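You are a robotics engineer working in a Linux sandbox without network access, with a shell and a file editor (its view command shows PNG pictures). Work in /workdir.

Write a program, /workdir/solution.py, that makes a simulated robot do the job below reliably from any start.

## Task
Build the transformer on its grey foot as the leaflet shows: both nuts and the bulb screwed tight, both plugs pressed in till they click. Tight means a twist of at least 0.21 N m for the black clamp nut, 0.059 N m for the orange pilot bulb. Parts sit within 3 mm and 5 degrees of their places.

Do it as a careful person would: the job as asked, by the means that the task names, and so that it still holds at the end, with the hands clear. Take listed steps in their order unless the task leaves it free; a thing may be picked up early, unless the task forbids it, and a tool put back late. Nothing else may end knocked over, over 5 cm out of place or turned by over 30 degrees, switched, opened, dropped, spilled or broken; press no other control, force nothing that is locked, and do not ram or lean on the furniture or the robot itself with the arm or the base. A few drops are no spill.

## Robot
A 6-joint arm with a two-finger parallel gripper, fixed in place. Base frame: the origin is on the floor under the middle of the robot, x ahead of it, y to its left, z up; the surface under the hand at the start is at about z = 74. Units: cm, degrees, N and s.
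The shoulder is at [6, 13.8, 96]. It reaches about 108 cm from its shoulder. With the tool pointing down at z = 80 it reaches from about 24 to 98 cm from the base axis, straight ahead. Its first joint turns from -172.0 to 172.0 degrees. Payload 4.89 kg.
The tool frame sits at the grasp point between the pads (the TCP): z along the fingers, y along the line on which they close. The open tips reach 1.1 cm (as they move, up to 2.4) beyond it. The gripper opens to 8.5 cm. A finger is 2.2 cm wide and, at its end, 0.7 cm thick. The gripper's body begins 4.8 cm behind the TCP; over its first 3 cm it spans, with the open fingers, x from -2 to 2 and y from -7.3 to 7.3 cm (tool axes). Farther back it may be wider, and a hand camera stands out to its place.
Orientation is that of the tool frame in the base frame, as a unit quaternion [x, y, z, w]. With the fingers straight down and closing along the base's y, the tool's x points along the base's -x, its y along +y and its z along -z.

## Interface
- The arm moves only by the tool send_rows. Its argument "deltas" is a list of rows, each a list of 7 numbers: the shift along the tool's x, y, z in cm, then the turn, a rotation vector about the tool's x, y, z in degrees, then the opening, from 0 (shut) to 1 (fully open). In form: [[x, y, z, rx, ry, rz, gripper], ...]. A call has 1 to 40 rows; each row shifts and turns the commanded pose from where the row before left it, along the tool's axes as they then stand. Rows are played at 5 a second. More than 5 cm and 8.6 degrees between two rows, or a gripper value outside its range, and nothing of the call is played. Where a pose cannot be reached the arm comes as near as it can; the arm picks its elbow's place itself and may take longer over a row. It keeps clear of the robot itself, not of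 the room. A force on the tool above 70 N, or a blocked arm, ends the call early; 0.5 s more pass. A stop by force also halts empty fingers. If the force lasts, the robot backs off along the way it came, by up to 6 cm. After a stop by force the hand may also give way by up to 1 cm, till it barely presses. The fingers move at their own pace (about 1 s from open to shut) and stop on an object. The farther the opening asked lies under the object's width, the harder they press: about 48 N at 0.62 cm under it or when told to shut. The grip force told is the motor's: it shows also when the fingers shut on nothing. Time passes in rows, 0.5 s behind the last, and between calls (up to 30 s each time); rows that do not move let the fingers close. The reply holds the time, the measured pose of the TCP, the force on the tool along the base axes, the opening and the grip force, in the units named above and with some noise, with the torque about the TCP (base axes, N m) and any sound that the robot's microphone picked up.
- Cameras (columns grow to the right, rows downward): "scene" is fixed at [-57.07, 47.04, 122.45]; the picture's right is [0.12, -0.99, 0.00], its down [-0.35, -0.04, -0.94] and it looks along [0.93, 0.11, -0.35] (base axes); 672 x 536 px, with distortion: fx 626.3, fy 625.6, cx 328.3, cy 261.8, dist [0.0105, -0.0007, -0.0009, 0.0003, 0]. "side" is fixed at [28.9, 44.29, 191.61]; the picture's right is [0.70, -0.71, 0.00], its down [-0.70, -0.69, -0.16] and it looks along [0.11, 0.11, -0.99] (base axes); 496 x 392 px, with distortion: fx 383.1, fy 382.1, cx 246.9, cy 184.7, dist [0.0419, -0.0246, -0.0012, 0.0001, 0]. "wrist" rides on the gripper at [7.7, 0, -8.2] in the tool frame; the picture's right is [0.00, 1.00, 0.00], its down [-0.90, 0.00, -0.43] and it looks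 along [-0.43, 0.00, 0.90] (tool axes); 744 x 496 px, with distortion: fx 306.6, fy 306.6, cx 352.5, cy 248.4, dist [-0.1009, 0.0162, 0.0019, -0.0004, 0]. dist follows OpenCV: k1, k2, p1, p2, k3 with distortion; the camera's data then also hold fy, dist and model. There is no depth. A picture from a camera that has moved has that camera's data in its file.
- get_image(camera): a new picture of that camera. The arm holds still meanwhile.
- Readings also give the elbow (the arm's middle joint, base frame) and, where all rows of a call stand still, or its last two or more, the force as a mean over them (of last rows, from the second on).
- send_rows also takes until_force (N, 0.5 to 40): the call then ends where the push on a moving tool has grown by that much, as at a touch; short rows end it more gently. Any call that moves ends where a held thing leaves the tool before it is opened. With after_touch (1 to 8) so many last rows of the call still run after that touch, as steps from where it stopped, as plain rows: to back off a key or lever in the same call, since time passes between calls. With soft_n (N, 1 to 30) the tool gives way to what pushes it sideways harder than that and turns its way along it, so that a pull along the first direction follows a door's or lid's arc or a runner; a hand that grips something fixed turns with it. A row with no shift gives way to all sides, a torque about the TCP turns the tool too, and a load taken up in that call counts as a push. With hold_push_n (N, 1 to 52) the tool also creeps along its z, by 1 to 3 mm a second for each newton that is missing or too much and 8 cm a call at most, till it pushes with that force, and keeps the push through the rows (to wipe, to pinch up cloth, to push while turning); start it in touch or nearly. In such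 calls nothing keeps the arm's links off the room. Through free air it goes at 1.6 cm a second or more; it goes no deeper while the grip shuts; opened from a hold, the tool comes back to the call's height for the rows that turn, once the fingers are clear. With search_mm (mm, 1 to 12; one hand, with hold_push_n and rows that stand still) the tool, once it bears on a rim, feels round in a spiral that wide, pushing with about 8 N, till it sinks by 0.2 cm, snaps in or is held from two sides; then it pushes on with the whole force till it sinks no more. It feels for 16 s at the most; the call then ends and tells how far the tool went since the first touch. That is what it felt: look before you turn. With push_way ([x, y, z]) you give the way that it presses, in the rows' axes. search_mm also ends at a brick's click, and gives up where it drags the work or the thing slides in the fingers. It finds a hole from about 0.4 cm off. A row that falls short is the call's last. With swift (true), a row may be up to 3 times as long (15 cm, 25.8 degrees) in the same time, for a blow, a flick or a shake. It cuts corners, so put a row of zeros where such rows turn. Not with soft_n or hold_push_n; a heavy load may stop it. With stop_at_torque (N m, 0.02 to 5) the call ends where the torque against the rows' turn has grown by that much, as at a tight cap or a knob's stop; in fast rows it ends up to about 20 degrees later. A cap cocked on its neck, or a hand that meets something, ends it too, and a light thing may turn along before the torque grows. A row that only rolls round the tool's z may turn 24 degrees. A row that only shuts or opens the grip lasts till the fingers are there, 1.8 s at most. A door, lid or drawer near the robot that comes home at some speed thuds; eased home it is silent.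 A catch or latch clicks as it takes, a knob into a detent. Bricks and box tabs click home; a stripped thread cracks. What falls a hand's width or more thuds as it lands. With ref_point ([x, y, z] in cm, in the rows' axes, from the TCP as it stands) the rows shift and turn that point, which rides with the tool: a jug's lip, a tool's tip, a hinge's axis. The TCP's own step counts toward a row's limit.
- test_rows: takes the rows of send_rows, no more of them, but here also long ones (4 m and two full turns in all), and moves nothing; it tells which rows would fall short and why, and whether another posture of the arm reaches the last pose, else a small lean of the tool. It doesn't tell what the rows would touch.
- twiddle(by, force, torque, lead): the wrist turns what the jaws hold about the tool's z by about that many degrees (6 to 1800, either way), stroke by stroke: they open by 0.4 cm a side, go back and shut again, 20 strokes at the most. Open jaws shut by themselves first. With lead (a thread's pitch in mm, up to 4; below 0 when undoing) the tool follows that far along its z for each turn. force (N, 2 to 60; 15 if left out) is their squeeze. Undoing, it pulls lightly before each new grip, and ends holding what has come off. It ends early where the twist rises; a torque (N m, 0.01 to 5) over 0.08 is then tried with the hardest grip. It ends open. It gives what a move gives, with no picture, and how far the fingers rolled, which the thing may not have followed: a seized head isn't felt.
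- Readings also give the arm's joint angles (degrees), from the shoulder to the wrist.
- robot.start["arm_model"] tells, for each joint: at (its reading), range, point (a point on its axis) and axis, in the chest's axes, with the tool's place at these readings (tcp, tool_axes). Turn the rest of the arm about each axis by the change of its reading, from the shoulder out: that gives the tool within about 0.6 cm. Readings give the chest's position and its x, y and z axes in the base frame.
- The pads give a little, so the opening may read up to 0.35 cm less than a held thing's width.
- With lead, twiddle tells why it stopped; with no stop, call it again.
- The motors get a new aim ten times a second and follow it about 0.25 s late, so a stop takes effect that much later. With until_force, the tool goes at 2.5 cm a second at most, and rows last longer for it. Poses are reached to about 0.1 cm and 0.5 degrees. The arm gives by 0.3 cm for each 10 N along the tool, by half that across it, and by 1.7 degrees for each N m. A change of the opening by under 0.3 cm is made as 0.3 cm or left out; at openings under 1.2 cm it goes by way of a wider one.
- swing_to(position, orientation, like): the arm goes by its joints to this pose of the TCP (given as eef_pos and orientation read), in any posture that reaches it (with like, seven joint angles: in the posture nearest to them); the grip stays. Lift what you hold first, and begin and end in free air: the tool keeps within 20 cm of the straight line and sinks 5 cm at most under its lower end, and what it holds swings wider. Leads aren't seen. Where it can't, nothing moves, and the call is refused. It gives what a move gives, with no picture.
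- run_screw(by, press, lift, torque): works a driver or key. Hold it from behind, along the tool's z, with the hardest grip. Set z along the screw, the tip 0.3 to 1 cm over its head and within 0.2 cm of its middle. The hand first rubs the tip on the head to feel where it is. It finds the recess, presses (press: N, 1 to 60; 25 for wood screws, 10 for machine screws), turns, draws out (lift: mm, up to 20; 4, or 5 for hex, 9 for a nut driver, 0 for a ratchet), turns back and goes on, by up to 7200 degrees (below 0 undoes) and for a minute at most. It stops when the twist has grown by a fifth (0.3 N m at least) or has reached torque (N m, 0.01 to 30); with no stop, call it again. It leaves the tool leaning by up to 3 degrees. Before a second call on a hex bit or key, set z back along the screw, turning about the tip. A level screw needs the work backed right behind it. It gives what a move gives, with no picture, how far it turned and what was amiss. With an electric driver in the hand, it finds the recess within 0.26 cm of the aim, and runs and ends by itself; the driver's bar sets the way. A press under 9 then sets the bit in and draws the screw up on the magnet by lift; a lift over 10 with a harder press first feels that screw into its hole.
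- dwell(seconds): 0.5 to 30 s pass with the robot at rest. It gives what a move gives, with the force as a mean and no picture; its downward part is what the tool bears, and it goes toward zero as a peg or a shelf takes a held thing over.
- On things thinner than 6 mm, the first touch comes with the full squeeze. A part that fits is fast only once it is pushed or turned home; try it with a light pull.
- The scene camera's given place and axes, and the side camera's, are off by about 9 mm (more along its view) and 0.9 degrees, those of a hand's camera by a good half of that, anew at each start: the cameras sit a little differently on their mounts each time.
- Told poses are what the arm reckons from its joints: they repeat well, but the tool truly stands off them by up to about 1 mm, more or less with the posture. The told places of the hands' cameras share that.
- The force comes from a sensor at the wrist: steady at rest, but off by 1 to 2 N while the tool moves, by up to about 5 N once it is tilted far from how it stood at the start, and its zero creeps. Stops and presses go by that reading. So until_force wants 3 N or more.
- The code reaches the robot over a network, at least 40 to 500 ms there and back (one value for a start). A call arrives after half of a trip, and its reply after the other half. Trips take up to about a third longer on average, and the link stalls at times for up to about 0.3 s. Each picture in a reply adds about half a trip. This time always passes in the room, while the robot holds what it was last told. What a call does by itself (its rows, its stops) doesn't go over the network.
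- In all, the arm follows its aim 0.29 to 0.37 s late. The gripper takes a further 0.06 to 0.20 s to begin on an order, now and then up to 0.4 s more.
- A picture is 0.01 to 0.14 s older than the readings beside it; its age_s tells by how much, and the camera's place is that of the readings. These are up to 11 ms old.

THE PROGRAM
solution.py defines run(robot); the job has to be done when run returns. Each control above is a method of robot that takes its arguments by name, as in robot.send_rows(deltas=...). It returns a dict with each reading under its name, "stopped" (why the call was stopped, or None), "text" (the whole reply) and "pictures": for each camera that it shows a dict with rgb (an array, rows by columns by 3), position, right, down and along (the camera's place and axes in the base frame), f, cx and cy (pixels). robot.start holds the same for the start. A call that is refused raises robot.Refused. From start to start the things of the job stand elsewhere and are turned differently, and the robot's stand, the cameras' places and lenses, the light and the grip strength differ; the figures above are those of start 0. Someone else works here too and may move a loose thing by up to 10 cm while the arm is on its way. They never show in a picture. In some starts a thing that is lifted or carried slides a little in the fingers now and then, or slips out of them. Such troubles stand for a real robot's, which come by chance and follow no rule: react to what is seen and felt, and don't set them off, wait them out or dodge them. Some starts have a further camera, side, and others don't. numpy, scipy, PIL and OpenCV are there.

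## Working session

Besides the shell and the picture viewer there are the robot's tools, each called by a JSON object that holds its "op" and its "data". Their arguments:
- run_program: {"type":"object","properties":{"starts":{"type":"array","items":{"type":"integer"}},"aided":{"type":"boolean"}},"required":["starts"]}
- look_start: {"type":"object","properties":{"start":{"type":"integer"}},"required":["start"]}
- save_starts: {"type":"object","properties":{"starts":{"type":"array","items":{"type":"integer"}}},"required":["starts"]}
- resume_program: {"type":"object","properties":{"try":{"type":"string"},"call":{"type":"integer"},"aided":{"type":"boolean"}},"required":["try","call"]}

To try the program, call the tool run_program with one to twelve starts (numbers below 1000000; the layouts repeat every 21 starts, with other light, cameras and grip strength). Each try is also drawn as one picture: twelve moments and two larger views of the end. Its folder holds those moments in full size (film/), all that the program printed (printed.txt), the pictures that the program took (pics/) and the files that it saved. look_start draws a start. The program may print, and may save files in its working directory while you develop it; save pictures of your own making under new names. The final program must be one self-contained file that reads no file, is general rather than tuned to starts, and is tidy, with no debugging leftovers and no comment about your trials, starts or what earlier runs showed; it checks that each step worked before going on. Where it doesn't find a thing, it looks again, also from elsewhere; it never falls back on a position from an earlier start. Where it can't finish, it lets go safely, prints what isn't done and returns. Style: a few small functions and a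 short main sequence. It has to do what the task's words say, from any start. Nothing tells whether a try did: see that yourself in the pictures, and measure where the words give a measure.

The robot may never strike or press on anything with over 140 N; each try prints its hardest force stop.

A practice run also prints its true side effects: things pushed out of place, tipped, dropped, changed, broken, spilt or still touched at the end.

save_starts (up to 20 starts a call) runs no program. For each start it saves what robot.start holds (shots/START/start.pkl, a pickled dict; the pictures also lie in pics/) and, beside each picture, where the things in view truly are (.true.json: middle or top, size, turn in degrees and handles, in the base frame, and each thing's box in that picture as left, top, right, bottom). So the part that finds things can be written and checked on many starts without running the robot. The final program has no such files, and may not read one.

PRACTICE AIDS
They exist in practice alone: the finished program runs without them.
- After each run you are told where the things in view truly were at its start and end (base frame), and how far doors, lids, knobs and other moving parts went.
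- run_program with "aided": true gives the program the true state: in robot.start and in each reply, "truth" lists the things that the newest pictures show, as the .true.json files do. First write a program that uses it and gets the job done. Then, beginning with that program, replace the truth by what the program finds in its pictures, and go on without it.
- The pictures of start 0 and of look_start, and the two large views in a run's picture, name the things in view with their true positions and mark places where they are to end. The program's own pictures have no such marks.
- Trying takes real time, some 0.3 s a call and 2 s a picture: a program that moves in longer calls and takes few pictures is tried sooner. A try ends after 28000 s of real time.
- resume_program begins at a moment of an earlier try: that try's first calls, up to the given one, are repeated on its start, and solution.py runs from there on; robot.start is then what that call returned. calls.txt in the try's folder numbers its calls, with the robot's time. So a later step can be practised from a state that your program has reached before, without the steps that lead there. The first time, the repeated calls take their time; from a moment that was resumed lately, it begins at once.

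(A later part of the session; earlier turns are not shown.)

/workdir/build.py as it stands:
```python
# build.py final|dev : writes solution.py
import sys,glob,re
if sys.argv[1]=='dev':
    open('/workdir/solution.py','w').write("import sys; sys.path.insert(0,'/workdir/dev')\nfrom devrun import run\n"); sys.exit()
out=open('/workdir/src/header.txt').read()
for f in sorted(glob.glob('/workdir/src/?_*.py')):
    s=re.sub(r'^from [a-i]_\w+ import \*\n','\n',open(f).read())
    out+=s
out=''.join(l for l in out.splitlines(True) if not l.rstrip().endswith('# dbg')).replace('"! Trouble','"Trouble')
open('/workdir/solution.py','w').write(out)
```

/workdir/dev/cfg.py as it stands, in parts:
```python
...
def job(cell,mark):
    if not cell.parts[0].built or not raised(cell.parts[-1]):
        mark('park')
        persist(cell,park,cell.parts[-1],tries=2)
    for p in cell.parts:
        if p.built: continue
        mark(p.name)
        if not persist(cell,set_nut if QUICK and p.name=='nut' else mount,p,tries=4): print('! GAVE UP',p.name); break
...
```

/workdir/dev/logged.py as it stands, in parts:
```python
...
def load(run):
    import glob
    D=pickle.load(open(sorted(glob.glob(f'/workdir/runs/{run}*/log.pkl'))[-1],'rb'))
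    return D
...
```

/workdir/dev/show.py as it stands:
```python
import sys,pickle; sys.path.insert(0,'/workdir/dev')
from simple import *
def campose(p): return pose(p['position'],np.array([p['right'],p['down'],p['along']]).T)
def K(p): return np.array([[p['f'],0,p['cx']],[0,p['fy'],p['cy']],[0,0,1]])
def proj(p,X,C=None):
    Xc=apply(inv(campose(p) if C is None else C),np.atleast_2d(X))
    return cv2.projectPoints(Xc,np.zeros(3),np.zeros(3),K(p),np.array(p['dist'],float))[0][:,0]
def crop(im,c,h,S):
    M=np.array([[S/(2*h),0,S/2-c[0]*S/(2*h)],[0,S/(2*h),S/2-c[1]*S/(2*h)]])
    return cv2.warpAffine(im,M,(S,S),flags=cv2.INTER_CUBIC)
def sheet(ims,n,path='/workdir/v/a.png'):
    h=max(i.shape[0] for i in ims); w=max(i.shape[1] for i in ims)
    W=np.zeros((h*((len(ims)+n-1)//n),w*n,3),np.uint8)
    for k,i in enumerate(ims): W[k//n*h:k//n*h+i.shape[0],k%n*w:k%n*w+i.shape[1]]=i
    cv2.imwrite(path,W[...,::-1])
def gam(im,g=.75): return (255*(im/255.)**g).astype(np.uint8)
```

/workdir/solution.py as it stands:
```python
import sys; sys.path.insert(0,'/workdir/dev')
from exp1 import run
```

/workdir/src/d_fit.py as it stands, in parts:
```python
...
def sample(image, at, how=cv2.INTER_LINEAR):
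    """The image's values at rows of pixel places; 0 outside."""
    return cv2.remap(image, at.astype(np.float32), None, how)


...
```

```bash
cd /workdir && cat src/g_find.py src/c_parts.py; cat dev/logged.py | sed -n 12,60p
```

```text
from f_world import *

# ---------------------------------------------------------------- finding things in pictures

# Brightness, warmth and purple tint, all as logarithms against the bench: (middle, spread).
COLOURS = {"bench": ((-0.05, 0, 0), (0.27, 0.045, 0.016)), "wood": ((-0.1, 0.57, -0.04), (0.3, 0.09, 0.022)),
           "grey": ((-0.6, -0.09, -0.02), (0.35, 0.05, 0.022)), "iron": ((-0.3, 0.02, 0.022), (0.4, 0.08, 0.015)),
           "black": ((-1.2, 0.04, 0.01), (0.35, 0.1, 0.035)), "white": ((0.35, 0.09, 0.003), (0.3, 0.05, 0.016)),
           "steel": ((0.1, 0.06, 0.016), (0.3, 0.06, 0.015)), "brass": ((-0.15, 1.0, -0.23), (0.4, 0.25, 0.08)),
           "blue": ((-0.55, -0.85, 0.1), (0.4, 0.22, 0.06)), "red": ((-0.85, 1.05, 0.45), (0.35, 0.2, 0.09)),
           "copper": ((-0.75, 1.2, 0.03), (0.35, 0.25, 0.06)), "yellow": ((0, 1.45, -0.47), (0.4, 0.25, 0.11)),
           "orange": ((-0.1, 1.3, -0.08), (0.3, 0.25, 0.09))}
SIDES = np.array([heading(137.508 * i) * np.sqrt(1 - z * z) + z * UP for i, z in enumerate(np.linspace(-0.99, 0.99, 110))])


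def density(tones, colour):
    middle, spread = np.float32(COLOURS[colour])
    return (1 + (((tones - middle) / spread) ** 2).sum(-1) / 6) ** -4 / spread.prod()


class Clues:
    """The colours and edges in a view, less what the hand and the known things cover."""

    def __init__(self, view, ground, known):
        self.view, self.open = view, view.valid.copy()
        for body, T in (view.hand, *known):
            for hull in body.hulls:
                view.paint(self.open, apply(T, hull.points[hull.vertices]))
        self.open = cv2.erode(self.open, np.ones((5, 5)))
        at = view.pixels(ground)[None]
        logs = np.log(sample(view.rgb, at)[sample(self.open, at, cv2.INTER_NEAREST) > 0] + 8.0).reshape(-1, 3)
        self.mix = np.float32([[0, 1, 0.5], [1, 0, -1], [0, -1, 0.5]])
        tones = np.vstack([logs @ self.mix, [(4.8, -0.07, -0.01)] * 5])
        self.bench = np.float32([np.median(tones[:, 0]), *np.median(tones[np.abs(tones[:, 1] + 0.07) < 0.2, 1:], axis=0)])

    def maps(self, colours, box):
        """Within a box of the picture: the edges as doubled angles, and the likeness (-1 to 1) to each colour."""
        view, shown = self.view, np.float32(self.open[box][..., None])
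        tones = np.log(cv2.GaussianBlur(view.rgb[box] + np.float32(8), (0, 0), 0.9)) @ self.mix - self.bench
        ground = sum(density(tones, c) for c in ("bench", "wood") if c not in colours) + 0.6
        likeness = np.stack([2 / (1 + ground / density(tones, c)) - 1 for c in colours], -1)
        dx, dy = view.dx[box], view.dy[box]
        edges = np.stack([(dx * dx - dy * dy).sum(2), (2 * dx * dy).sum(2)], -1)
        return edges / (np.linalg.norm(edges, axis=2, keepdims=True) + 0.05) * shown, likeness * shown


@lru_cache(None)
def aspects(shape, count=48):
    """For each side of a shape: even samples of the edges and of the skin that show, and how much there is of each."""
    def even(chosen, weights):
        return chosen[np.searchsorted(np.cumsum(weights), (np.arange(count) + 0.5) / count * weights.sum())], weights.sum()

    rows = []
    for side in SIDES:
        eye = shape.middle + side * (25 + shape.radius)
        edge, skin = shape.outline(eye), shape.face(eye)
        skin = skin if len(skin) else np.arange(1)
        rows.append((*even(edge, np.linalg.norm(np.cross(shape.along[edge], side), axis=1)),
                     *even(skin, np.maximum(shape.normal[skin] @ side, 0.01))))
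    edge, length, skin, area = map(np.array, zip(*rows))
    return edge, length / length.mean(), skin, area / area.mean()


class Judge:
    """Rates many poses of a shape at once, all near one spot."""

    def __init__(self, shape, clues, spot, reach):
        self.shape, self.pivot, self.patches = shape, shape.skin.mean(0), []
        colours, self.channel = np.unique(shape.colour, return_inverse=True)
        around = spot + (shape.radius + reach) * SIDES
        shown = {c: sample(c.open, c.view.pixels(spot + shape.radius * 0.6 * SIDES)[None]).mean() for c in clues}
        clues = sorted((c for c in clues if shown[c] > 0.3), key=lambda c: np.linalg.norm(c.view.eye - spot) / shown[c])[:5]
        self.witnesses = sum(shown[c] for c in clues) + 0.2
        for clue in clues:
            at = np.clip(clue.view.pixels(around), 0, clue.open.shape[::-1]).astype(int)
            corner, end = at.min(0), at.max(0)
            self.patches.append((clue.view, corner, clue.maps(list(colours), np.s_[corner[1]:end[1], corner[0]:end[0]]),
                                 clue.view.f / np.linalg.norm(clue.view.eye - spot)))

    def focus(self, blur):
        """Blurs the maps by so many cm."""
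        self.blurred = []
        for view, corner, maps, scale in self.patches:
            width = max(blur * scale, 0.8)
            step = max(width / 1.5, 1)
            small = (cv2.resize(m, None, fx=1 / step, fy=1 / step, interpolation=cv2.INTER_AREA) for m in maps)
            edges, likeness = (cv2.GaussianBlur(m, (0, 0), width / step) for m in small)
            self.blurred.append((view, corner, step, edges * np.float32(np.hypot(1, width / 1.5) ** 0.8), likeness))

    def rate(self, places, axes):
        """The pivot stands at the places, turned to the axes."""
        shape, (edge, length, skin, area), total = self.shape, aspects(self.shape), 0
        for view, corner, step, edges, likeness in self.blurred:
            side = (np.einsum("nij,ni->nj", axes, view.eye - places) @ SIDES.T).argmax(1)
            turned, offset = np.float32(axes.transpose(0, 2, 1) @ view.pose[:3, :3]), np.float32((places - view.eye) @ view.pose[:3, :3])

            def seen(points):
                points = np.float32(points - self.pivot) @ turned + offset[:, None]
                flat = points[..., :2] / np.maximum(points[..., 2:], 1)
                return flat, (flat * view.f + np.float32(view.centre - corner + 0.5)) / step - 0.5

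            flat, at = seen(shape.edge[edge[side]])
            along = np.float32(shape.along)[edge[side]] @ turned
            u, v = (along[..., i] - flat[..., i] * along[..., 2] for i in (0, 1))
            found = sample(edges, at)
            total += length[side] * ((found[..., 0] * (v * v - u * u) - found[..., 1] * 2 * u * v) / (u * u + v * v + 1e-6)).mean(1)
            found = sample(likeness, seen(shape.skin[skin[side]])[1]).reshape(*at.shape[:2], -1)
            total += 0.7 * area[side] * np.take_along_axis(found, self.channel[skin[side]][..., None], 2).mean((1, 2))
        return total / self.witnesses


def improve(judge, places, axes, blurs, loose, brood=24):
    """Lets each pose climb by random steps while the maps come into focus; gives them with their ratings, best first."""
    count, sway = len(places), (1, 1, 0.7 * loose, 0.8 * loose, 0.8 * loose, 1)
    for blur in blurs:
        judge.focus(blur)
        for _ in range(4):
            steps = CHANCE.normal(size=(count, brood, 6)) * sway * blur * np.linspace(0, 1.2, brood)[:, None]
            steps = (steps * (CHANCE.random(steps.shape) < 0.6)).reshape(-1, 6)
            turns = Rotation.from_rotvec(steps[:, 3:] * 2 / judge.shape.radius).as_matrix()
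            places, axes = places.repeat(brood, 0) + steps[:, :3], turns @ axes.repeat(brood, 0)
            low = places[:, 2] + (axes[:, 2] @ (judge.shape.corners[::2] - judge.pivot).T).min(1) - BENCH
            ratings = judge.rate(places, axes) - 0.1 * np.maximum(-low - 0.1, low - 1.9).clip(0) + 0.1 * axes[:, 2, 2].clip(-1, 0)
            best = ratings.reshape(count, brood).argmax(1) + brood * np.arange(count)
            places, axes, ratings = places[best], axes[best], ratings[best]
    order = np.argsort(-ratings)
    return places[order], axes[order], ratings[order]


def search(thing, clues, spot, yaws, thorough, count=2500):
    """The rating and the pose of the best match for a thing near a spot, turned within a range of yaws."""
    shape, loose = thing.shape, bool(thing.grips)
    reach, coarse = 0.5 + 0.4 * shape.radius, 0.12 + 0.09 * shape.radius
    judge = Judge(shape, clues, spot, 2 * reach)
    if not judge.patches:
        return -1, None
    lying = np.array([resting(thing, up, np.zeros(3), 0) for up in thing.rests[:1] * 2 + thing.rests])
    lying = lying[CHANCE.integers(len(lying), size=count)]
    tilts = CHANCE.normal(size=(count, 3)) * (20, 20, 0) * CHANCE.random((count, 1)) * loose
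    axes = (Rotation.from_rotvec(tilts, True) * Rotation.from_rotvec(CHANCE.uniform(*yaws, (count, 1)) * UP, True)).as_matrix() @ lying[:, :3, :3]
    places = spot + CHANCE.normal(size=(count, 3)) * reach / 2
    places[:, 2] = BENCH + 0.9 * CHANCE.random(count) * loose - (axes[:, 2] @ (shape.corners - judge.pivot).T).min(1)
    judge.focus(coarse)
    best = np.argsort(-judge.rate(places, axes))[:30]
    if thing.pose is not None and np.linalg.norm(apply(thing.pose, judge.pivot) - spot) < 2 * reach:
        places[best[-1]], axes[best[-1]] = apply(thing.pose, judge.pivot), thing.pose[:3, :3]
    blurs = np.geomspace(coarse, 0.06 + 0.02 * shape.radius, 4)
    places, axes, ratings = improve(judge, places[best], axes[best], blurs, loose)
    if thorough:
        others = Rotation.create_group("O" if loose else "C4" if np.ptp(yaws) > 180 else "C1").as_matrix()
        places, axes, ratings = improve(judge, np.vstack([places[:6], [places[0]] * len(others)]),
                                        np.vstack([axes[:6], axes[0] @ others]), blurs[[1, 1, 2, 3, 3]], loose)
    return ratings[0], pose(places[0], axes[0]) @ pose(-judge.pivot)


def likely_spots(thing, clues, grid, count):
    """The places on a grid where most of the views show a thing's colours."""
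    shape = thing.shape
    colour = max(set(shape.colour), key=lambda c: np.sum(shape.colour == c) * (c != "copper"))
    places = grid + UP * (0.45 + apply(resting(thing, thing.rests[0], np.zeros(3), 0), shape.skin)[:, 2].mean())
    votes, voters = 0, 0.7
    for clue in clues:
        at, shown = clue.view.pixels(places), clue.open[::2, ::2]
        likeness = clue.maps([colour], np.s_[::2, ::2])[1][..., 0]
        votes, voters = votes + sample(likeness + shown, at / 2), voters + sample(shown, at / 2)
    size = shape.radius / np.linalg.norm(grid[0, 0] - grid[0, 1])
    votes = ndimage.gaussian_filter(votes / voters, size / 4)
    peaks = (votes == ndimage.maximum_filter(votes, int(size) + 2)) & (votes > 0.3 * votes.max())
    return places[peaks][np.argsort(-votes[peaks])[:count]]


def find(thing, clues, grid, blockers, count=4, yaws=(0, 360)):
    """Looks for a thing over a grid of places. Gives how sure it is (about 1 at best) and the pose."""
    spread = (0.5, 0.5, 0.5, 10, 10, 10) if thing.grips else (2, 2, 0.2, 0.3, 0.3, 5)

    def trial(spot, thorough):
        rating, T = search(thing, clues, spot, yaws, thorough)
        if rating <= 0:
            return 0, None, spot
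        T, share, _ = fit(thing.shape, T, [clue.view for clue in clues], spread, blockers, (3, 2, 2, 1.5)[not thorough:])
        return min(rating, 1.5) * share, T, spot

    spots = [*likely_spots(thing, clues, grid, count)]
    if thing.pose is not None and all(np.linalg.norm(spot - thing.middle) > 0.4 * thing.shape.radius + 0.5 for spot in spots):
        spots.append(thing.middle)
    trials = sorted((trial(spot, False) for spot in spots), key=lambda t: -t[0])
    trials += [trial(spot, True) for merit, _, spot in trials[:2] if merit > 0.6 * trials[0][0]]
    return max(trials, key=lambda t: t[0], default=(0, None))[:2]


def find_leaflet(clues, guess, step):
    """Where the leaflet stands, within 12 steps of the guess: its lower rim is brighter than what lies around it."""
    slope = unit(PROP[1] - PROP[0])
    rim = [(PROP[0] + x * X, slope) for x in np.linspace(1, 41, 12)]
    rim += [(PROP[i] + h * slope, inward) for i, inward in ((0, X), (3, -X)) for h in np.linspace(1, 14, 8)]
    pairs = np.array([point + side * (0.3 + 0.6 * step) * inward for point, inward in rim for side in (1, -1)])
    poses = np.array([guess @ shift(x * step, y * step) @ turn(z=angle * step)
                      for x, y, angle in itertools.product(range(-12, 13), range(-12, 13), range(-8, 9, 2))])
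    places, votes, voters = pairs @ poses[:, :3, :3].transpose(0, 2, 1) + poses[:, None, :3, 3], 0, 0
    for clue in clues:
        at, blank = clue.view.pixels(places), cv2.morphologyEx(cv2.blur(clue.view.rgb[..., 2], (3, 3)), cv2.MORPH_CLOSE, np.ones((15, 15)))
        shown, bright = sample(clue.open, at), np.log(sample(blank, at) + 8.0)
        shown = shown[:, ::2] * shown[:, 1::2]
        votes, voters = votes + (np.clip((bright[:, ::2] - bright[:, 1::2]) / 0.3, -1, 1) * shown).sum(1), voters + shown.sum(1)
    shares = votes / (voters + 10)
    if shares.max() < 0.4:
        raise Trouble("the leaflet is not to be seen")
    return poses[shares.argmax()]


def calibrate(foot, clues):
    """Tells from views of the foot how the camera is off its told place. Gives the foot's pose, the edge share and that."""
    shape, views, seen = foot.shape, [clue.view for clue in clues], []
    for clue in clues:
        T = search(foot, [clue], apply(foot.pose, shape.middle), bearing(foot.pose[:3, 0]) + np.array([-10, 10]), True)[1]
        T, share, _ = fit(shape, foot.pose if T is None else T, [clue.view], (1, 1, 1, 2, 2, 3), (), (7, 5, 3, 2))
        seen.append((share ** 2, clue.view.pixels(apply(T, shape.corners[::8]))))

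    def misses(x):
        corners = apply(foot.pose @ shift(*x[6:8]) @ turn(z=x[8]), shape.corners[::8])
        return np.ravel([weight * (view.pixels(apply(view.pose @ inv(view.pose @ nudge(x[:6])), corners)) - at)
                         for view, (weight, at) in zip(views, seen)])

    x = least_squares(lambda x: np.r_[misses(x), x], np.zeros(9), loss="soft_l1").x
    for view in views:
        view.pose = view.pose @ nudge(x[:6])
    T, share, fix = fit(shape, foot.pose @ shift(*x[6:8]) @ turn(z=x[8]), views, (1, 1, 0.08, 0.05, 0.05, 3), (), (4, 3, 2, 1.5, 1.5),
                        slack=(0.5, 0.5, 0.8, 1, 1, 1))
    return T, share, nudge(x[:6]) @ fix


def work_bearing(picture):
    """In which direction from the shoulder the scene camera shows the wooden boards."""
    view = View(picture, np.eye(4), OPEN)
    bearings = np.arange(-100, 140, 2)
    at = view.pixels(np.array([[r * heading(b) + (*SHOULDER[:2], BENCH) for b in bearings] for r in range(36, 100, 2)]))
    red, green, blue = (sample(view.rgb, at) + 1.0).transpose(2, 0, 1)
    wood = (red > 1.35 * blue) & (green > 1.15 * blue) & (sample(view.valid, at) > 0)
    if not wood.any():
        raise Trouble("the boards are not to be seen")
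    return np.percentile(bearings[wood.nonzero()[1]], [3, 97]).mean()
from b_shapes import *

# ---------------------------------------------------------------- the kit

X, Y = np.eye(3)[:2]
POST, SLOT = 8.2, 1.0
STANDS = (-7.5, -11.5), (0.5, -11.5), (7.5, -6)


@dataclass(eq=False)
class Thing:
    name: str
    shape: Shape
    twins: tuple = (np.eye(4),)     # turns that leave it looking the same
    rests: tuple = (UP,)            # its directions that may point up when it lies loose, the usual one first
    grips: tuple = ()               # (point, closing direction, width)
    base: "Thing" = None            # what it is built onto
    seat: np.ndarray = None         # its pose on the base
    entry: float = 0.0              # how far it slides down into the seat
    lean: float = 25.0              # how far the hand may lean at the seat
    play: float = 0.24              # how far beside its place it may show once it is seated
    rise: float = 0.0               # how far over its seat it stands before it is pressed or screwed home
    torque: float = 0.0             # N m at which it counts as tight
    pinch: float = 0.0              # the height on it of the finger tips that screw it
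    squeeze: float = 9.0            # how far under its width the fingers are told to go
    stands: tuple = ()              # its poses in the wooden stands of the right board
    pose: np.ndarray = None
    moving: bool = False
    built: bool = False
    failures: int = 0
    missed: tuple = ()              # places of the tool from which it could not be gripped

    @property
    def middle(self):
        return apply(self.pose, self.shape.middle)


def spins(count, flip=False):
    return tuple(turn(z=i * 360 / count) @ turn(x=x) for x in (0, 180)[:1 + flip] for i in range(count))


def foot_shape():
    walls = frame((-6, 6, -5.4, 3.6), (-4.53, 4.53, SLOT - 1.03, SLOT + 1.03), (1.8, 3.75))
    posts = [lathe(*profile, x=x, y=SLOT) for x in (-POST, POST)
             for profile in (((0.8, 1.8), (0.8, 12.2)), ((0.4, 12.2), (0.4, 14.48), (0.28, 14.6)))]
    return Shape([("grey", s) for s in (block(11, 6.5, (0, 1.8), 0.4), *walls)] + [("iron", s) for s in posts], step=0.4)


def core_shape():
    leg = np.vstack([block((2.5, 4.5), 1, (2, 7.6)), block((2.66, 4.34), 0.84, (2, 7.8))])
    return Shape([("iron", s) for s in (block(4.5, 1, (0, 2)), leg, leg * (-1, 1, 1))], crease=35)


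def coil_shape(colour):
    layers = (colour, 2.3, (0, 0.44)), ("copper", 2.19, (0.44, 4.76)), (colour, 2.3, (4.76, 5.2))
    solids = [(c, s) for c, half, z in layers for s in frame((-half, half) * 2, (-1.05, 1.05) * 2, z)]
    return Shape(solids + [(colour, block(2.3, (-6.2, -2.3), (0, 1.8)))],
                 rims=[(ring(0.19, 1.8, x, -5, sides=10), UP) for x in (-0.95, 0.95)])


def plug_shape(colour, *more, rims=()):
    pins = [("steel", lathe((0.19, 0), (0.19, -1.1), (0.09, -1.4), x=x, sides=12)) for x in (-0.95, 0.95)]
    return Shape([(colour, block(1.8, 0.91, (0, 1.81), 0.17)), *pins, *more], rims, step=0.15)


def make_kit():
    """The foot and its parts in the order of the leaflet."""
    foot = Thing("foot", foot_shape(), built=True)
    core = Thing("core", core_shape(), spins(2), (UP, Y, X), [((3.5, 0, 6.6), Y, 2), ((3.5, 0, 6.2), X, 2), ((0, 0, 1), Y, 2)],
                 foot, shift(0, SLOT, 1.8), 1.95)
    blue, red = (Thing(colour + " coil", coil_shape(colour), rests=(UP, X, -X, -Y, -UP), base=core, seat=shift(x, 0, 2), entry=5.8,
                       grips=[((0, 0, 3.8), X, 4.6), ((0, 0, 3.8), Y, 4.6), ((0, 0, 1.4), X, 4.6)])
                 for colour, x in (("blue", -3.5), ("red", 3.5)))
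    yoke = Thing("yoke", Shape([("iron", block(4.5, 1, 1))]), [t @ turn(x=x) for t in spins(2, True) for x in (0, 90)],
                 (UP, X), [((0, 0, 0), Y, 2)], core, shift(z=8.8))
    lips = [block(1.79, (1.07, 1.59), (0.05, 0.8)) * (1, side, 1) for side in (-1, 1)]
    saddle = Thing("saddle", Shape([("black", s) for s in (block(1.79, 1.59, (0.8, 1.33)), *lips)], step=0.2), spins(2),
                   (UP, X, Y, -UP), [((0, 0, 0.7), Y, 3.2), ((0, 0, 0.7), X, 3.6)], yoke, shift(z=0.2), 0.8, squeeze=0.35)
    holes = [(ring(0.42, 0.5 * side, x), side * UP) for x in (-POST, POST) for side in (-1, 1)]
    bar = Thing("bar", Shape([("steel", block(9.7, 1.21, 0.5))], holes, step=0.3), spins(2, True), (UP, Y),
                [((0, 0, 0), Y, 2.4)], foot, shift(0, SLOT, 12.7), 2.4)
    knob = Shape([("black", lathe((1.5, -0.45), (1.5, 0.8), sides=12)), ("black", lathe((0.9, -0.8), (0.9, -0.45)))],
                 [(ring(0.41, 0.8 * side), side * UP) for side in (-1, 1)], step=0.2)
    nuts = [Thing("nut", knob, spins(12), (UP, X, -UP), [((0, 0, 0), Y, 2.9), ((0, 0, 0), heading(75), 3)],
                  foot, shift(x, SLOT, 14), 1.4, 40, 0.4, rise=0.76, torque=0.21, pinch=-0.45)
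            for x in (-POST, POST)]
    socket = plug_shape("white", ("brass", lathe((0.8, 1.8), (0.8, 2.8))), rims=[(ring(0.5, 2.8), UP)])
    plug, holder = (Thing(name, shape, spins(2), (Y, X, -UP), [((0, 0, 0.9), X, 3.6), ((0, 0, 0.9), Y, 1.8)],
                          coil, shift(0, -5, 1.8), 1.4, 62, 0.5, rise=0.58, stands=[shift(*at, 2.5) for at in STANDS[:2]])
                    for name, shape, coil in (("plug", plug_shape("yellow"), blue), ("holder", socket, red)))
    glass = lathe((0.48, 1.25), (0.905, 1.71), (0.905, 2.7), (0.67, 3.29), (0.27, 3.55))
    bulb = Thing("bulb", Shape([("steel", lathe((0.37, 0.02), (0.45, 0.14), (0.45, 1.25))), ("orange", glass)], step=0.15),
                 spins(24), (X,), [*(((0, 0, z), X, 1.8) for z in (2.2, 2.6, 1.75)), ((0, 0, 1.775), UP, 3.55)],
                 holder, shift(z=1.8), 1.03, 62, 0.5, rise=0.5, torque=0.059, pinch=2.05, squeeze=0.28,
                 stands=[shift(*STANDS[2], 0.9)])
    return foot, [core, blue, red, yoke, saddle, bar, *nuts, plug, holder, bulb]


def make_boards():
    """The left and the right board with what is fixed on them."""
    plank = block(12.5, 16, (0, 0.9))
    rests = [block((x - 0.3, x + 0.3), (10, 14), (0.9, 1.7)) for x in (-5.4, 5.4)]
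    stands = [block((x - w, x + w), (y - 1.1, y + 1.1), (0.9, top)) for (x, y), w, top in zip(STANDS, (2, 2, 1.1), (2.5, 2.5, 2))]
    holes = [ring(0.26, 2.5, x + side, y, sides=10) for x, y in STANDS[:2] for side in (-0.95, 0.95)] + [ring(0.5, 2, *STANDS[2])]
    return [Thing("board", Shape([("wood", s) for s in (plank, *rests)], step=0.6)),
            Thing("board", Shape([("wood", s) for s in (plank, *stands)], [(hole, UP) for hole in holes], step=0.4))]
        s.note(robot.start); s.out=sys.stdout; sys.stdout=open('log.txt','w',buffering=1)
        for c,p in (robot.start.get('pictures') or {}).items(): s.keep(c,p,robot.start.get('truth'))
    state=staticmethod(lambda:None)
    def note(s,r):
        for t in r.get('truth') or []:
            L=s.truth.setdefault(t['name'],[])
            if 'nut' in t['name']:
                L[:]=[o for o in L if np.linalg.norm(np.subtract(o['centre'],t['centre']))>2][-1:]+[t]
            else: L[:]=[t]
    def keep(s,cam,p,truth):
        p=dict(p); p['png']=cv2.imencode('.png',p.pop('rgb'),[cv2.IMWRITE_PNG_COMPRESSION,1])[1]
        s.log.append(dict(n=s.n,tag=s.tag,cam=cam,pic=p,truth=truth,state=s.state(),r={k:s.last[k] for k in('eef_pos','orientation','gripper_width','clock')}))
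    def save(s,**more): pickle.dump(dict(log=s.log,truth=s.truth,**more),open('log.pkl','wb')); sys.stdout=s.out; print(''.join(l[:200] for l in open('log.txt') if l.startswith('!'))[-1500:])
    def __getattr__(s,name):
        def call(**k):
            r=getattr(s.robot,name)(**k); s.n+=1; s.note(r)
            if name=='get_image': s.keep(k['camera'],r['pictures'][k['camera']],r.get('truth')); print(f'  #{s.n} pic {len(s.log)-1} {s.tag}',flush=True); return r
            if 'eef_pos' in r:
                s.last=r; opts=' '.join(f'{a}={b}' for a,b in k.items() if a not in('deltas','push_way'))
                f=lambda v,n=2:' '.join(f'{x:.{n}f}' for x in v)
                print(f"  #{s.n} {r['clock']:.0f}s {name if name!='send_rows' else len(k['deltas'])} {opts} p={f(r['eef_pos'])} F={f(r.get('mean force',r['ft_force']),1)} M={f(r['torque'])} w={r['gripper_width']}/{r['grip_force']:.0f}"+(f" q3={r['joint angles'][3]}/{q3(r):.1f}" if r['joint angles'][3]<35 else ''),(r['stopped'] or '').split(';')[0].replace('the force on the tool changed by as much as was asked','touch'),{a:b for a,b in r.items() if a not in USUAL and not a.startswith('stopped')} or '',flush=True)
            return r
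        return call
def load(run):
    import glob
    D=pickle.load(open(sorted(glob.glob(f'/workdir/runs/{run}*/log.pkl'))[-1],'rb'))
    return D
def picture(l): return {**l['pic'],'rgb':cv2.imdecode(l['pic']['png'],1)}
```

```bash
cd /workdir && grep -n "watch\|locate\|found\|^!\|take" runs/034_start11/log.txt | head -30 | cut -c1-400; echo; grep -n "watch\|locate\|found\|^!\|take" runs/030_start32/log.txt | head -14 | cut -c1-400; echo; head -40 runs/034_start11/log.txt | cut -c1-150; cat shots/11/pics/000_scene.true.json | python -c "
import json,sys
for t in json.load(sys.stdin): print(t if isinstance(t,str) else {k:t[k] for k in t if k in ('name','centre','middle','turn','box')})"; ls shots/11/pics
```

```text
33:found foot [35.9 57.4 81.4]; core [ 6.9 45.1 78.9]; blue coil [-9.7 39.2 77.3]; red coil [63.5 63.8 77.6]; yoke [26.6 37.  75.1]; saddle [16.3 53.9 75.3]; bar [ 2.7 69.4 76.3]; nut [73.5 60.7 75.8]; nut [81.8 48.5 75.8]; plug [78.1 46.6 76.1]; holder [69.9 50.9 76. ]; bulb None; leaflet [39.7 80.8 87.4]; board [ 2.5 57.3 74.9]; board [68.7 58.4 75.3];
55:locate bulb 0.5 [ 3.58 -1.4   1.02]
60:locate bulb 0.67 [ 2.26 -0.01 -0.96]
65:locate bulb 0.55 [ 0.43 -0.72  0.58]
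70:locate bulb 0.46 [ 1.26 -0.5   0.91]
75:locate bulb 0.51 [ 2.61  0.15 -1.67]
80:locate bulb 0.49 [ 0.03 -0.76  0.95]
85:locate bulb 0.64 [ 2.39  0.28 -1.  ]
90:locate bulb 0.4 [-0.07 -0.9   0.96]
91:! Trouble: the bulb is not to be found.
112:locate bulb 0.4 [ 1.03 -1.47 -0.07]
117:locate bulb 0.44 [ 0.05  0.12 -0.21]
118:! Trouble: there is no way to take the bulb.
128:locate core 0.73 [ 0.17  0.05 -0.11]

time_s
things
000_scene.json
000_scene.png
000_scene.true.json
000_side.json
000_side.png
000_side.true.json
000_wrist.json
000_wrist.png
000_wrist.true.jsongrep: runs/034_start11/log.txt: No such file or directory
head: cannot open 'runs/034_start11/log.txt' for reading: No such file or directory
```

View /workdir/runs/034_start11/film.png

```text
The path /workdir/runs/034_start11/film.png does not exist. Please provide a valid path.
```

```bash
cd /workdir && ls runs/034_start11 runs/030_start32 runs/008_start11; cat shots/11/pics/000_scene.true.json | head -c 2500; echo; cat runs/034_start11/printed.txt | head -30; head -34 runs/030_start32/log.txt | cut -c1-150
```

```text
runs/008_start11:
calls.txt
film
film.png
log.pkl
log.txt
pics
printed.txt
solution.py

runs/030_start32:
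calls.txt
film
film.png
log.pkl
log.txt
pics
printed.txt
solution.py

runs/034_start11:
pics
{"time_s": 0.0, "things": [{"name": "transformer foot", "centre": [35.8, 57.5, 81.3], "size": [22.0, 13.0, 14.6], "yaw": -68.0, "tilt": 0, "foot_top_z": [74.0, 88.6], "box": [254, 219, 374, 306]}, {"name": "iron core", "centre": [6.9, 45.2, 78.8], "size": [9.0, 2.0, 7.8], "yaw": -3.0, "tilt": 0, "foot_top_z": [74.9, 82.7], "box": [299, 303, 337, 374]}, {"name": "blue coil", "centre": [-9.8, 39.3, 77.1], "size": [4.6, 8.4, 5.2], "yaw": 38.0, "tilt": 16, "foot_top_z": [74.0, 80.2], "box": [275, 378, 350, 439]}, {"name": "red coil", "centre": [63.5, 63.8, 77.5], "size": [4.6, 8.4, 5.2], "yaw": 116.0, "tilt": 0, "foot_top_z": [74.9, 80.1], "box": [321, 226, 345, 254]}, {"name": "iron yoke", "centre": [26.4, 37.1, 75.0], "size": [9.0, 2.0, 2.0], "yaw": 158.0, "tilt": 0, "foot_top_z": [74.0, 76.0], "box": [383, 308, 424, 336]}, {"name": "rubber saddle", "centre": [16.2, 54.1, 75.2], "size": [3.6, 3.2, 1.4], "yaw": 37.0, "tilt": 20, "foot_top_z": [74.0, 76.4], "box": [276, 320, 299, 336]}, {"name": "clamp bar", "centre": [2.7, 69.6, 76.2], "size": [19.4, 2.4, 1.0], "yaw": -1.0, "tilt": 0, "foot_top_z": [75.7, 76.7], "box": [118, 315, 202, 371]}, {"name": "black clamp nut", "centre": [81.7, 48.3, 75.7], "size": [3.0, 3.0, 1.6], "yaw": -16.0, "tilt": 0, "foot_top_z": [74.9, 76.5], "box": [412, 226, 425, 235]}, {"name": "black clamp nut", "centre": [73.5, 60.7, 75.7], "size": [3.0, 3.0, 1.6], "yaw": -151.0, "tilt": 0, "foot_top_z": [74.9, 76.5], "box": [360, 230, 365, 240]}, {"name": "yellow link plug", "centre": [78.1, 46.5, 75.8], "size": [3.6, 1.8, 3.2], "yaw": 21.0, "tilt": 90, "foot_top_z": [74.9, 76.7], "box": [415, 230, 430, 240]}, {"name": "white bulb holder", "centre": [69.9, 50.9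, 75.8], "size": [3.6, 1.8, 4.2], "yaw": -151.0, "tilt": 90, "foot_top_z": [74.9, 76.7], "box": [385, 237, 405, 249]}, {"name": "orange pilot bulb", "centre": [74.2, 78.2, 74.9], "size": [1.8, 1.8, 3.6], "yaw": 77.0, "tilt": 90, "foot_top_z": [73.7, 76.1], "box": [288, 226, 299, 235]}, {"name": "left transformer parts board", "centre": [2.5, 57.6, 74.8], "size": [25.0, 32.0, 1.7], "yaw": -1.0, "tilt": 0, "foot_top_z": [74.0, 75.7], "box": [91, 318, 358, 422]}]}
  #1 5s 17  p=-1.12 51.49 104.00 F=-0.9 0.5 0.1 M=-0.07 -0.06 -0.03 w=8.52/0  
  #2 pic 3 
  #3 8s 8  p=23.95 48.92 104.03 F=1.0 -0.3 0.5 M=-0.07 -0.03 -0.02 w=8.52/0  
  #4 pic 4 
  #5 10s 8  p=44.72 34.61 103.88 F=1.1 -0.7 0.2 M=0.00 0.05 0.02 w=8.52/0  
  #6 pic 5 
  #7 17s 8  p=34.97 55.00 97.89 F=0.2 0.2 -0.0 M=0.01 0.06 0.01 w=8.52/0  
  #8 pic 6 
  #9 21s 10  p=40.71 61.24 97.26 F=-0.4 0.2 0.5 M=0.02 -0.03 0.04 w=8.52/0  
  #10 pic 7 
  #11 25s 18  p=36.78 63.42 97.21 F=0.1 0.0 0.2 M=0.06 0.07 0.00 w=8.52/0  
  #12 pic 8 
  #13 28s 8  p=32.15 55.95 89.79 F=1.0 -0.7 0.6 M=0.04 0.17 0.05 w=8.52/0  
  #14 pic 9 
  #15 32s 12  p=36.09 57.43 90.40 F=-0.2 -0.1 -0.3 M=0.02 -0.01 0.00 w=8.52/0  
  #16 pic 10 
  #17 37s 8  p=23.80 37.26 100.24 F=-0.5 -0.3 0.2 M=-0.02 0.02 0.00 w=8.52/0  
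  #18 pic 11 
  #19 41s 12  p=-6.24 42.29 99.89 F=0.1 -0.8 0.6 M=0.24 0.11 0.02 w=8.52/0  
  #20 pic 12 
  #21 43s 8  p=-2.12 66.49 100.38 F=0.3 0.3 0.2 M=0.03 0.03 0.02 w=8.52/0  
  #22 pic 13 
  #23 46s 8  p=24.41 66.73 100.33 F=0.6 0.1 0.3 M=-0.09 0.00 0.02 w=8.52/0  
  #24 pic 14 
  #25 49s 9  p=53.87 67.20 100.23 F=0.3 -0.0 0.1 M=0.00 0.04 0.01 w=8.52/0  
  #26 pic 15 
  #27 52s 7  p=76.33 63.51 98.53 F=1.4 0.1 0.4 M=-0.05 0.11 0.02 w=8.52/0 q3=28.3/28.2  
  #28 pic 16 
  #29 54s 8  p=83.54 37.95 100.23 F=0.1 -0.6 0.3 M=-0.01 0.11 0.02 w=8.52/0 q3=19.9/19.9  
  #30 pic 17 
  #31 57s 8  p=58.49 41.21 99.74 F=-1.0 0.2 -0.3 M=-0.02 -0.02 0.05 w=8.52/0  
  #32 pic 18 
found foot [35.9 57.4 81.4]; core [ 6.9 45.1 78.9]; blue coil [-9.7 39.2 77.3]; red coil [63.5 63.8 77.6]; yoke [26.6 37.  75.1]; saddle [16.3 53.9 75
== park 32 t=179cat: runs/034_start11/printed.txt: No such file or directory
```

```bash
cd /workdir/dev && cat > t.py <<'E'
from data import *
for run in ('008_start11','030_start32'):
    D=load(run)
    last=None
    for l in D['log']:
        for t in l['truth'] or []:
            if 'pilot' in t['name'] and t['centre']!=last:
                last=t['centre']; print(run,l['n'],l['cam'],l['r']['clock'],t['centre'],t['yaw'],t['tilt'],np.hypot(last[0]-6,last[1]).round(1))
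E
python t.py | head -40; sed -n 33,120p ../runs/030_start32/log.txt | grep -v pic | cut -c1-120 | tail -50
```

```text
008_start11 0 scene 0.0 [74.2, 78.2, 74.9] 77.0 90 103.8
008_start11 2 wrist 4.4 [74.9, 78.0, 74.9] 77.0 90 104.1
008_start11 4 wrist 6.8 [75.2, 77.9, 74.9] 77.0 90 104.2
008_start11 6 wrist 9.3 [75.6, 77.8, 74.9] 77.0 90 104.4
008_start11 8 wrist 12.0 [76.0, 77.7, 74.9] 77.0 90 104.6
008_start11 10 wrist 15.0 [76.4, 77.7, 74.9] 77.0 90 104.8
008_start11 12 wrist 18.8 [77.4, 79.8, 74.9] -103.0 90 107.1
008_start11 14 wrist 22.6 [78.0, 79.8, 74.9] -103.0 90 107.5
008_start11 16 wrist 25.1 [78.3, 79.7, 74.9] -103.0 90 107.6
008_start11 18 wrist 28.5 [78.8, 79.6, 74.9] -103.0 90 107.9
008_start11 20 wrist 31.1 [79.1, 79.5, 74.9] -103.0 90 108.0
008_start11 22 wrist 33.8 [79.5, 79.4, 74.9] -103.0 90 108.2
008_start11 24 wrist 36.2 [79.9, 79.3, 74.9] -103.0 90 108.4
008_start11 26 wrist 39.1 [80.3, 79.2, 74.9] -103.0 90 108.6
008_start11 28 wrist 41.6 [80.6, 79.2, 74.9] -103.0 90 108.8
008_start11 30 wrist 45.4 [81.1, 79.0, 74.9] -103.0 90 109.0
008_start11 32 wrist 48.3 [81.6, 78.9, 74.9] -103.0 90 109.3
008_start11 34 wrist 50.6 [81.9, 78.9, 74.9] -103.0 90 109.5
008_start11 36 wrist 55.2 [82.5, 78.7, 74.9] -103.0 90 109.8
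008_start11 38 wrist 60.3 [83.2, 78.6, 74.9] -103.0 90 110.2
008_start11 40 wrist 63.1 [83.6, 78.5, 74.9] -103.0 90 110.4
008_start11 42 wrist 66.4 [84.1, 78.4, 74.9] -103.0 90 110.7
008_start11 44 wrist 68.8 [84.4, 78.3, 74.9] -103.0 90 110.8
008_start11 46 wrist 71.3 [84.8, 78.2, 74.9] -103.0 90 111.0
008_start11 48 wrist 74.3 [85.2, 78.1, 74.9] -103.0 90 111.2
008_start11 50 wrist 76.6 [85.5, 78.0, 74.9] -103.0 90 111.4
008_start11 52 wrist 79.6 [85.9, 77.9, 74.9] -103.0 90 111.6
008_start11 54 wrist 84.2 [86.6, 77.8, 74.9] -103.0 90 112.0
008_start11 56 wrist 86.6 [86.9, 77.7, 74.9] -103.0 90 112.2
008_start11 58 wrist 88.7 [87.2, 77.6, 74.9] -103.0 90 112.3
008_start11 60 wrist 91.3 [87.5, 77.6, 74.9] -103.0 90 112.5
008_start11 62 wrist 93.4 [87.8, 77.5, 74.9] -103.0 90 112.7
008_start11 64 wrist 96.0 [88.2, 77.4, 74.9] -103.0 90 112.9
008_start11 66 wrist 98.1 [88.5, 77.3, 74.9] -103.0 90 113.1
008_start11 68 wrist 100.7 [88.8, 77.2, 74.9] -103.0 90 113.2
008_start11 70 wrist 103.8 [89.3, 77.1, 74.9] -103.0 90 113.5
008_start11 72 wrist 108.3 [89.9, 77.0, 74.9] -103.0 90 113.9
008_start11 74 wrist 111.4 [90.3, 76.9, 74.9] -103.0 90 114.1
008_start11 76 wrist 116.0 [91.0, 76.8, 74.9] -103.0 90 114.6
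  #37 96s 8  p=-1.98 66.51 100.57 F=-0.1 1.1 0.2 M=-0.06 -0.02 0.01 w=8.52/0  
  #39 98s 8  p=24.47 66.58 100.26 F=0.5 0.2 0.3 M=-0.07 -0.04 0.02 w=8.52/0  
  #41 101s 9  p=53.86 67.14 100.16 F=0.5 0.1 0.2 M=0.01 0.03 0.01 w=8.52/0  
  #43 104s 7  p=76.39 63.60 98.66 F=1.2 -0.2 0.5 M=0.04 0.11 0.04 w=8.52/0 q3=27.8/27.9  
  #45 107s 8  p=83.60 37.94 100.21 F=0.2 -0.7 0.2 M=-0.01 0.04 0.02 w=8.52/0 q3=19.5/19.2  
  #47 109s 8  p=58.46 41.27 99.79 F=-1.3 0.4 -0.2 M=-0.02 -0.02 0.06 w=8.52/0  
  #49 131s 20  p=82.91 69.81 87.14 F=1.3 -0.8 0.4 M=0.08 0.06 0.12 w=8.52/0 q3=25.3/25.3  
  #51 139s 32  p=81.51 71.39 87.40 F=1.5 -0.9 0.5 M=0.03 0.14 0.13 w=8.52/0 q3=25.7/25.6  
locate bulb 0.5 [ 3.58 -1.4   1.02]
  #53 142s 10  p=84.10 69.66 87.64 F=1.1 -0.8 0.2 M=0.04 0.08 0.10 w=8.52/0 q3=19.0/19.1  
  #55 147s 17  p=85.46 68.14 87.63 F=1.5 -0.3 0.5 M=-0.05 0.10 0.07 w=8.52/0 q3=19.4/19.4  
locate bulb 0.67 [ 2.26 -0.01 -0.96]
  #57 151s 10  p=86.92 64.02 94.92 F=1.7 -0.6 -0.1 M=0.04 0.12 0.11 w=8.52/0 q3=25.6/25.5  
  #59 155s 18  p=80.78 63.79 90.80 F=1.2 -0.3 0.4 M=0.00 0.14 0.10 w=8.52/0  
locate bulb 0.55 [ 0.43 -0.72  0.58]
  #61 160s 17  p=87.13 63.37 95.44 F=1.1 -0.8 0.3 M=0.03 0.09 0.09 w=8.52/0 q3=27.1/27.1  
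  #63 168s 32  p=82.58 69.00 95.52 F=1.4 -0.9 0.3 M=0.06 0.12 0.15 w=8.52/0 q3=24.9/24.6  
locate bulb 0.46 [ 1.26 -0.5   0.91]
  #65 170s 3  p=83.53 68.60 96.29 F=1.2 -0.8 0.3 M=0.05 0.08 0.11 w=8.52/0 q3=21.9/21.8  
  #67 178s 32  p=88.28 62.98 96.35 F=1.8 -0.6 0.5 M=0.01 0.16 0.14 w=8.52/0 q3=21.2/21.3  
locate bulb 0.51 [ 2.61  0.15 -1.67]
  #69 180s 6  p=89.88 61.84 93.36 F=1.3 -1.0 0.4 M=0.04 0.10 0.14 w=8.52/0 q3=19.3/19.2  
  #71 187s 25  p=84.61 68.38 93.37 F=1.7 -1.0 0.1 M=0.08 0.16 0.17 w=8.52/0 q3=20.0/19.9  
locate bulb 0.49 [ 0.03 -0.76  0.95]
  #73 189s 3  p=84.54 67.67 94.28 F=1.2 -0.9 0.3 M=0.02 0.07 0.08 w=8.52/0 q3=22.1/22.1  
  #75 195s 25  p=89.69 61.06 94.18 F=1.4 -0.7 0.1 M=0.03 0.10 0.10 w=8.52/0 q3=23.2/23.3  
locate bulb 0.64 [ 2.39  0.28 -1.  ]
  #77 198s 6  p=90.55 60.93 92.02 F=1.3 -0.8 0.2 M=0.06 0.09 0.13 w=8.52/0 q3=20.8/20.6  
  #79 202s 17  p=86.03 66.67 91.90 F=1.4 -0.8 0.4 M=0.05 0.14 0.13 w=8.52/0 q3=21.2/21.1  
locate bulb 0.4 [-0.07 -0.9   0.96]
! Trouble: the bulb is not to be found.
  #81 204s 2  p=86.03 66.67 91.91 F=1.4 -0.9 0.6 M=0.01 0.13 0.11 w=8.52/0 q3=21.2/21.1  
  #82 206s 5  p=83.45 64.76 95.81 F=1.3 -0.7 0.4 M=-0.06 0.18 0.08 w=8.52/0  
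  #83 207s 3 until_force=25 p=83.49 64.76 96.74 F=1.5 -0.7 -0.4 M=0.07 0.08 0.10 w=8.52/0  
  #84 208s 2 until_force=10 p=83.49 64.76 96.74 F=1.4 -0.8 -0.2 M=0.05 0.07 0.08 w=8.52/0  
  #85 212s 14  p=33.48 58.59 101.18 F=-0.3 -0.4 0.3 M=0.03 0.06 0.02 w=8.52/0  
  #87 215s 10  p=39.10 46.94 98.48 F=-0.6 1.4 -0.1 M=-0.21 -0.17 -0.08 w=8.52/0  
  #89 218s 10  p=38.80 65.94 99.36 F=-0.1 -0.6 0.5 M=0.12 0.04 0.01 w=8.52/0  
  #91 221s 9  p=69.39 61.05 95.21 F=0.8 -0.1 -0.2 M=0.01 0.01 0.02 w=8.52/0 q3=18.9/19.1  
  #93 225s 10  p=61.76 55.71 94.09 F=0.8 -0.5 -0.2 M=0.02 0.07 0.02 w=8.52/0  
  #95 228s 10  p=68.18 47.55 92.17 F=-0.4 1.1 0.4 M=-0.18 -0.09 -0.06 w=8.52/0  
  #97 232s 13  p=85.78 65.93 92.90 F=1.7 -0.9 0.6 M=0.06 0.11 0.14 w=8.52/0 q3=24.9/24.9  
  #99 236s 17  p=90.31 60.10 92.88 F=1.3 -0.8 0.3 M=0.00 0.09 0.08 w=8.52/0 q3=25.3/25.3  
locate bulb 0.4 [ 1.03 -1.47 -0.07]
  #101 238s 3  p=91.23 58.76 92.79 F=1.3 -0.6 0.2 M=0.02 0.07 0.10 w=8.52/0 q3=25.4/25.4  
  #103 243s 18  p=86.87 64.67 92.86 F=1.6 -0.5 0.6 M=-0.02 0.17 0.10 w=8.52/0 q3=24.2/24.3  
locate bulb 0.44 [ 0.05  0.12 -0.21]
! Trouble: there is no way to take the bulb.
  #105 261s 2  p=86.87 64.67 92.86 F=1.6 -0.5 0.7 M=-0.02 0.16 0.09 w=8.52/0 q3=24.2/24.3  
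  #106 262s 5  p=84.23 62.70 96.72 F=1.3 -0.7 0.3 M=0.01 0.13 0.10 w=8.52/0  
```

View /workdir/shots/11/pics/000_side.png

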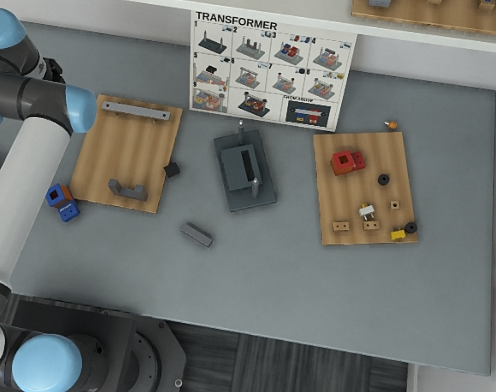

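```bash
cd /workdir && sed -i 's/tries=4/tries=6/; s/tries=2)/tries=3)/' dev/cfg.py && cat dev/cfg.py | head -12 && python build.py dev && python -c "
import random
r=random.SystemRandom()
L=r.sample([i for i in range(21) if i!=11],12)
print([r.randrange(10,47000)*21+l for l in L],L)"
```

```text
from i_job import *
import i_job
RESUME=('024_start4',379)
QUICK=False   # nuts are set on but not screwed
def job(cell,mark):
    if not cell.parts[0].built or not raised(cell.parts[-1]):
        mark('park')
        persist(cell,park,cell.parts[-1],tries=3)
    for p in cell.parts:
        if p.built: continue
        mark(p.name)
        if not persist(cell,set_nut if QUICK and p.name=='nut' else mount,p,tries=6): print('! GAVE UP',p.name); break
[841001, 463377, 932455, 419261, 380298, 843619, 879330, 857848, 879123, 489703, 652486, 718383] [14, 12, 13, 17, 9, 7, 18, 19, 0, 4, 16, 15]
```

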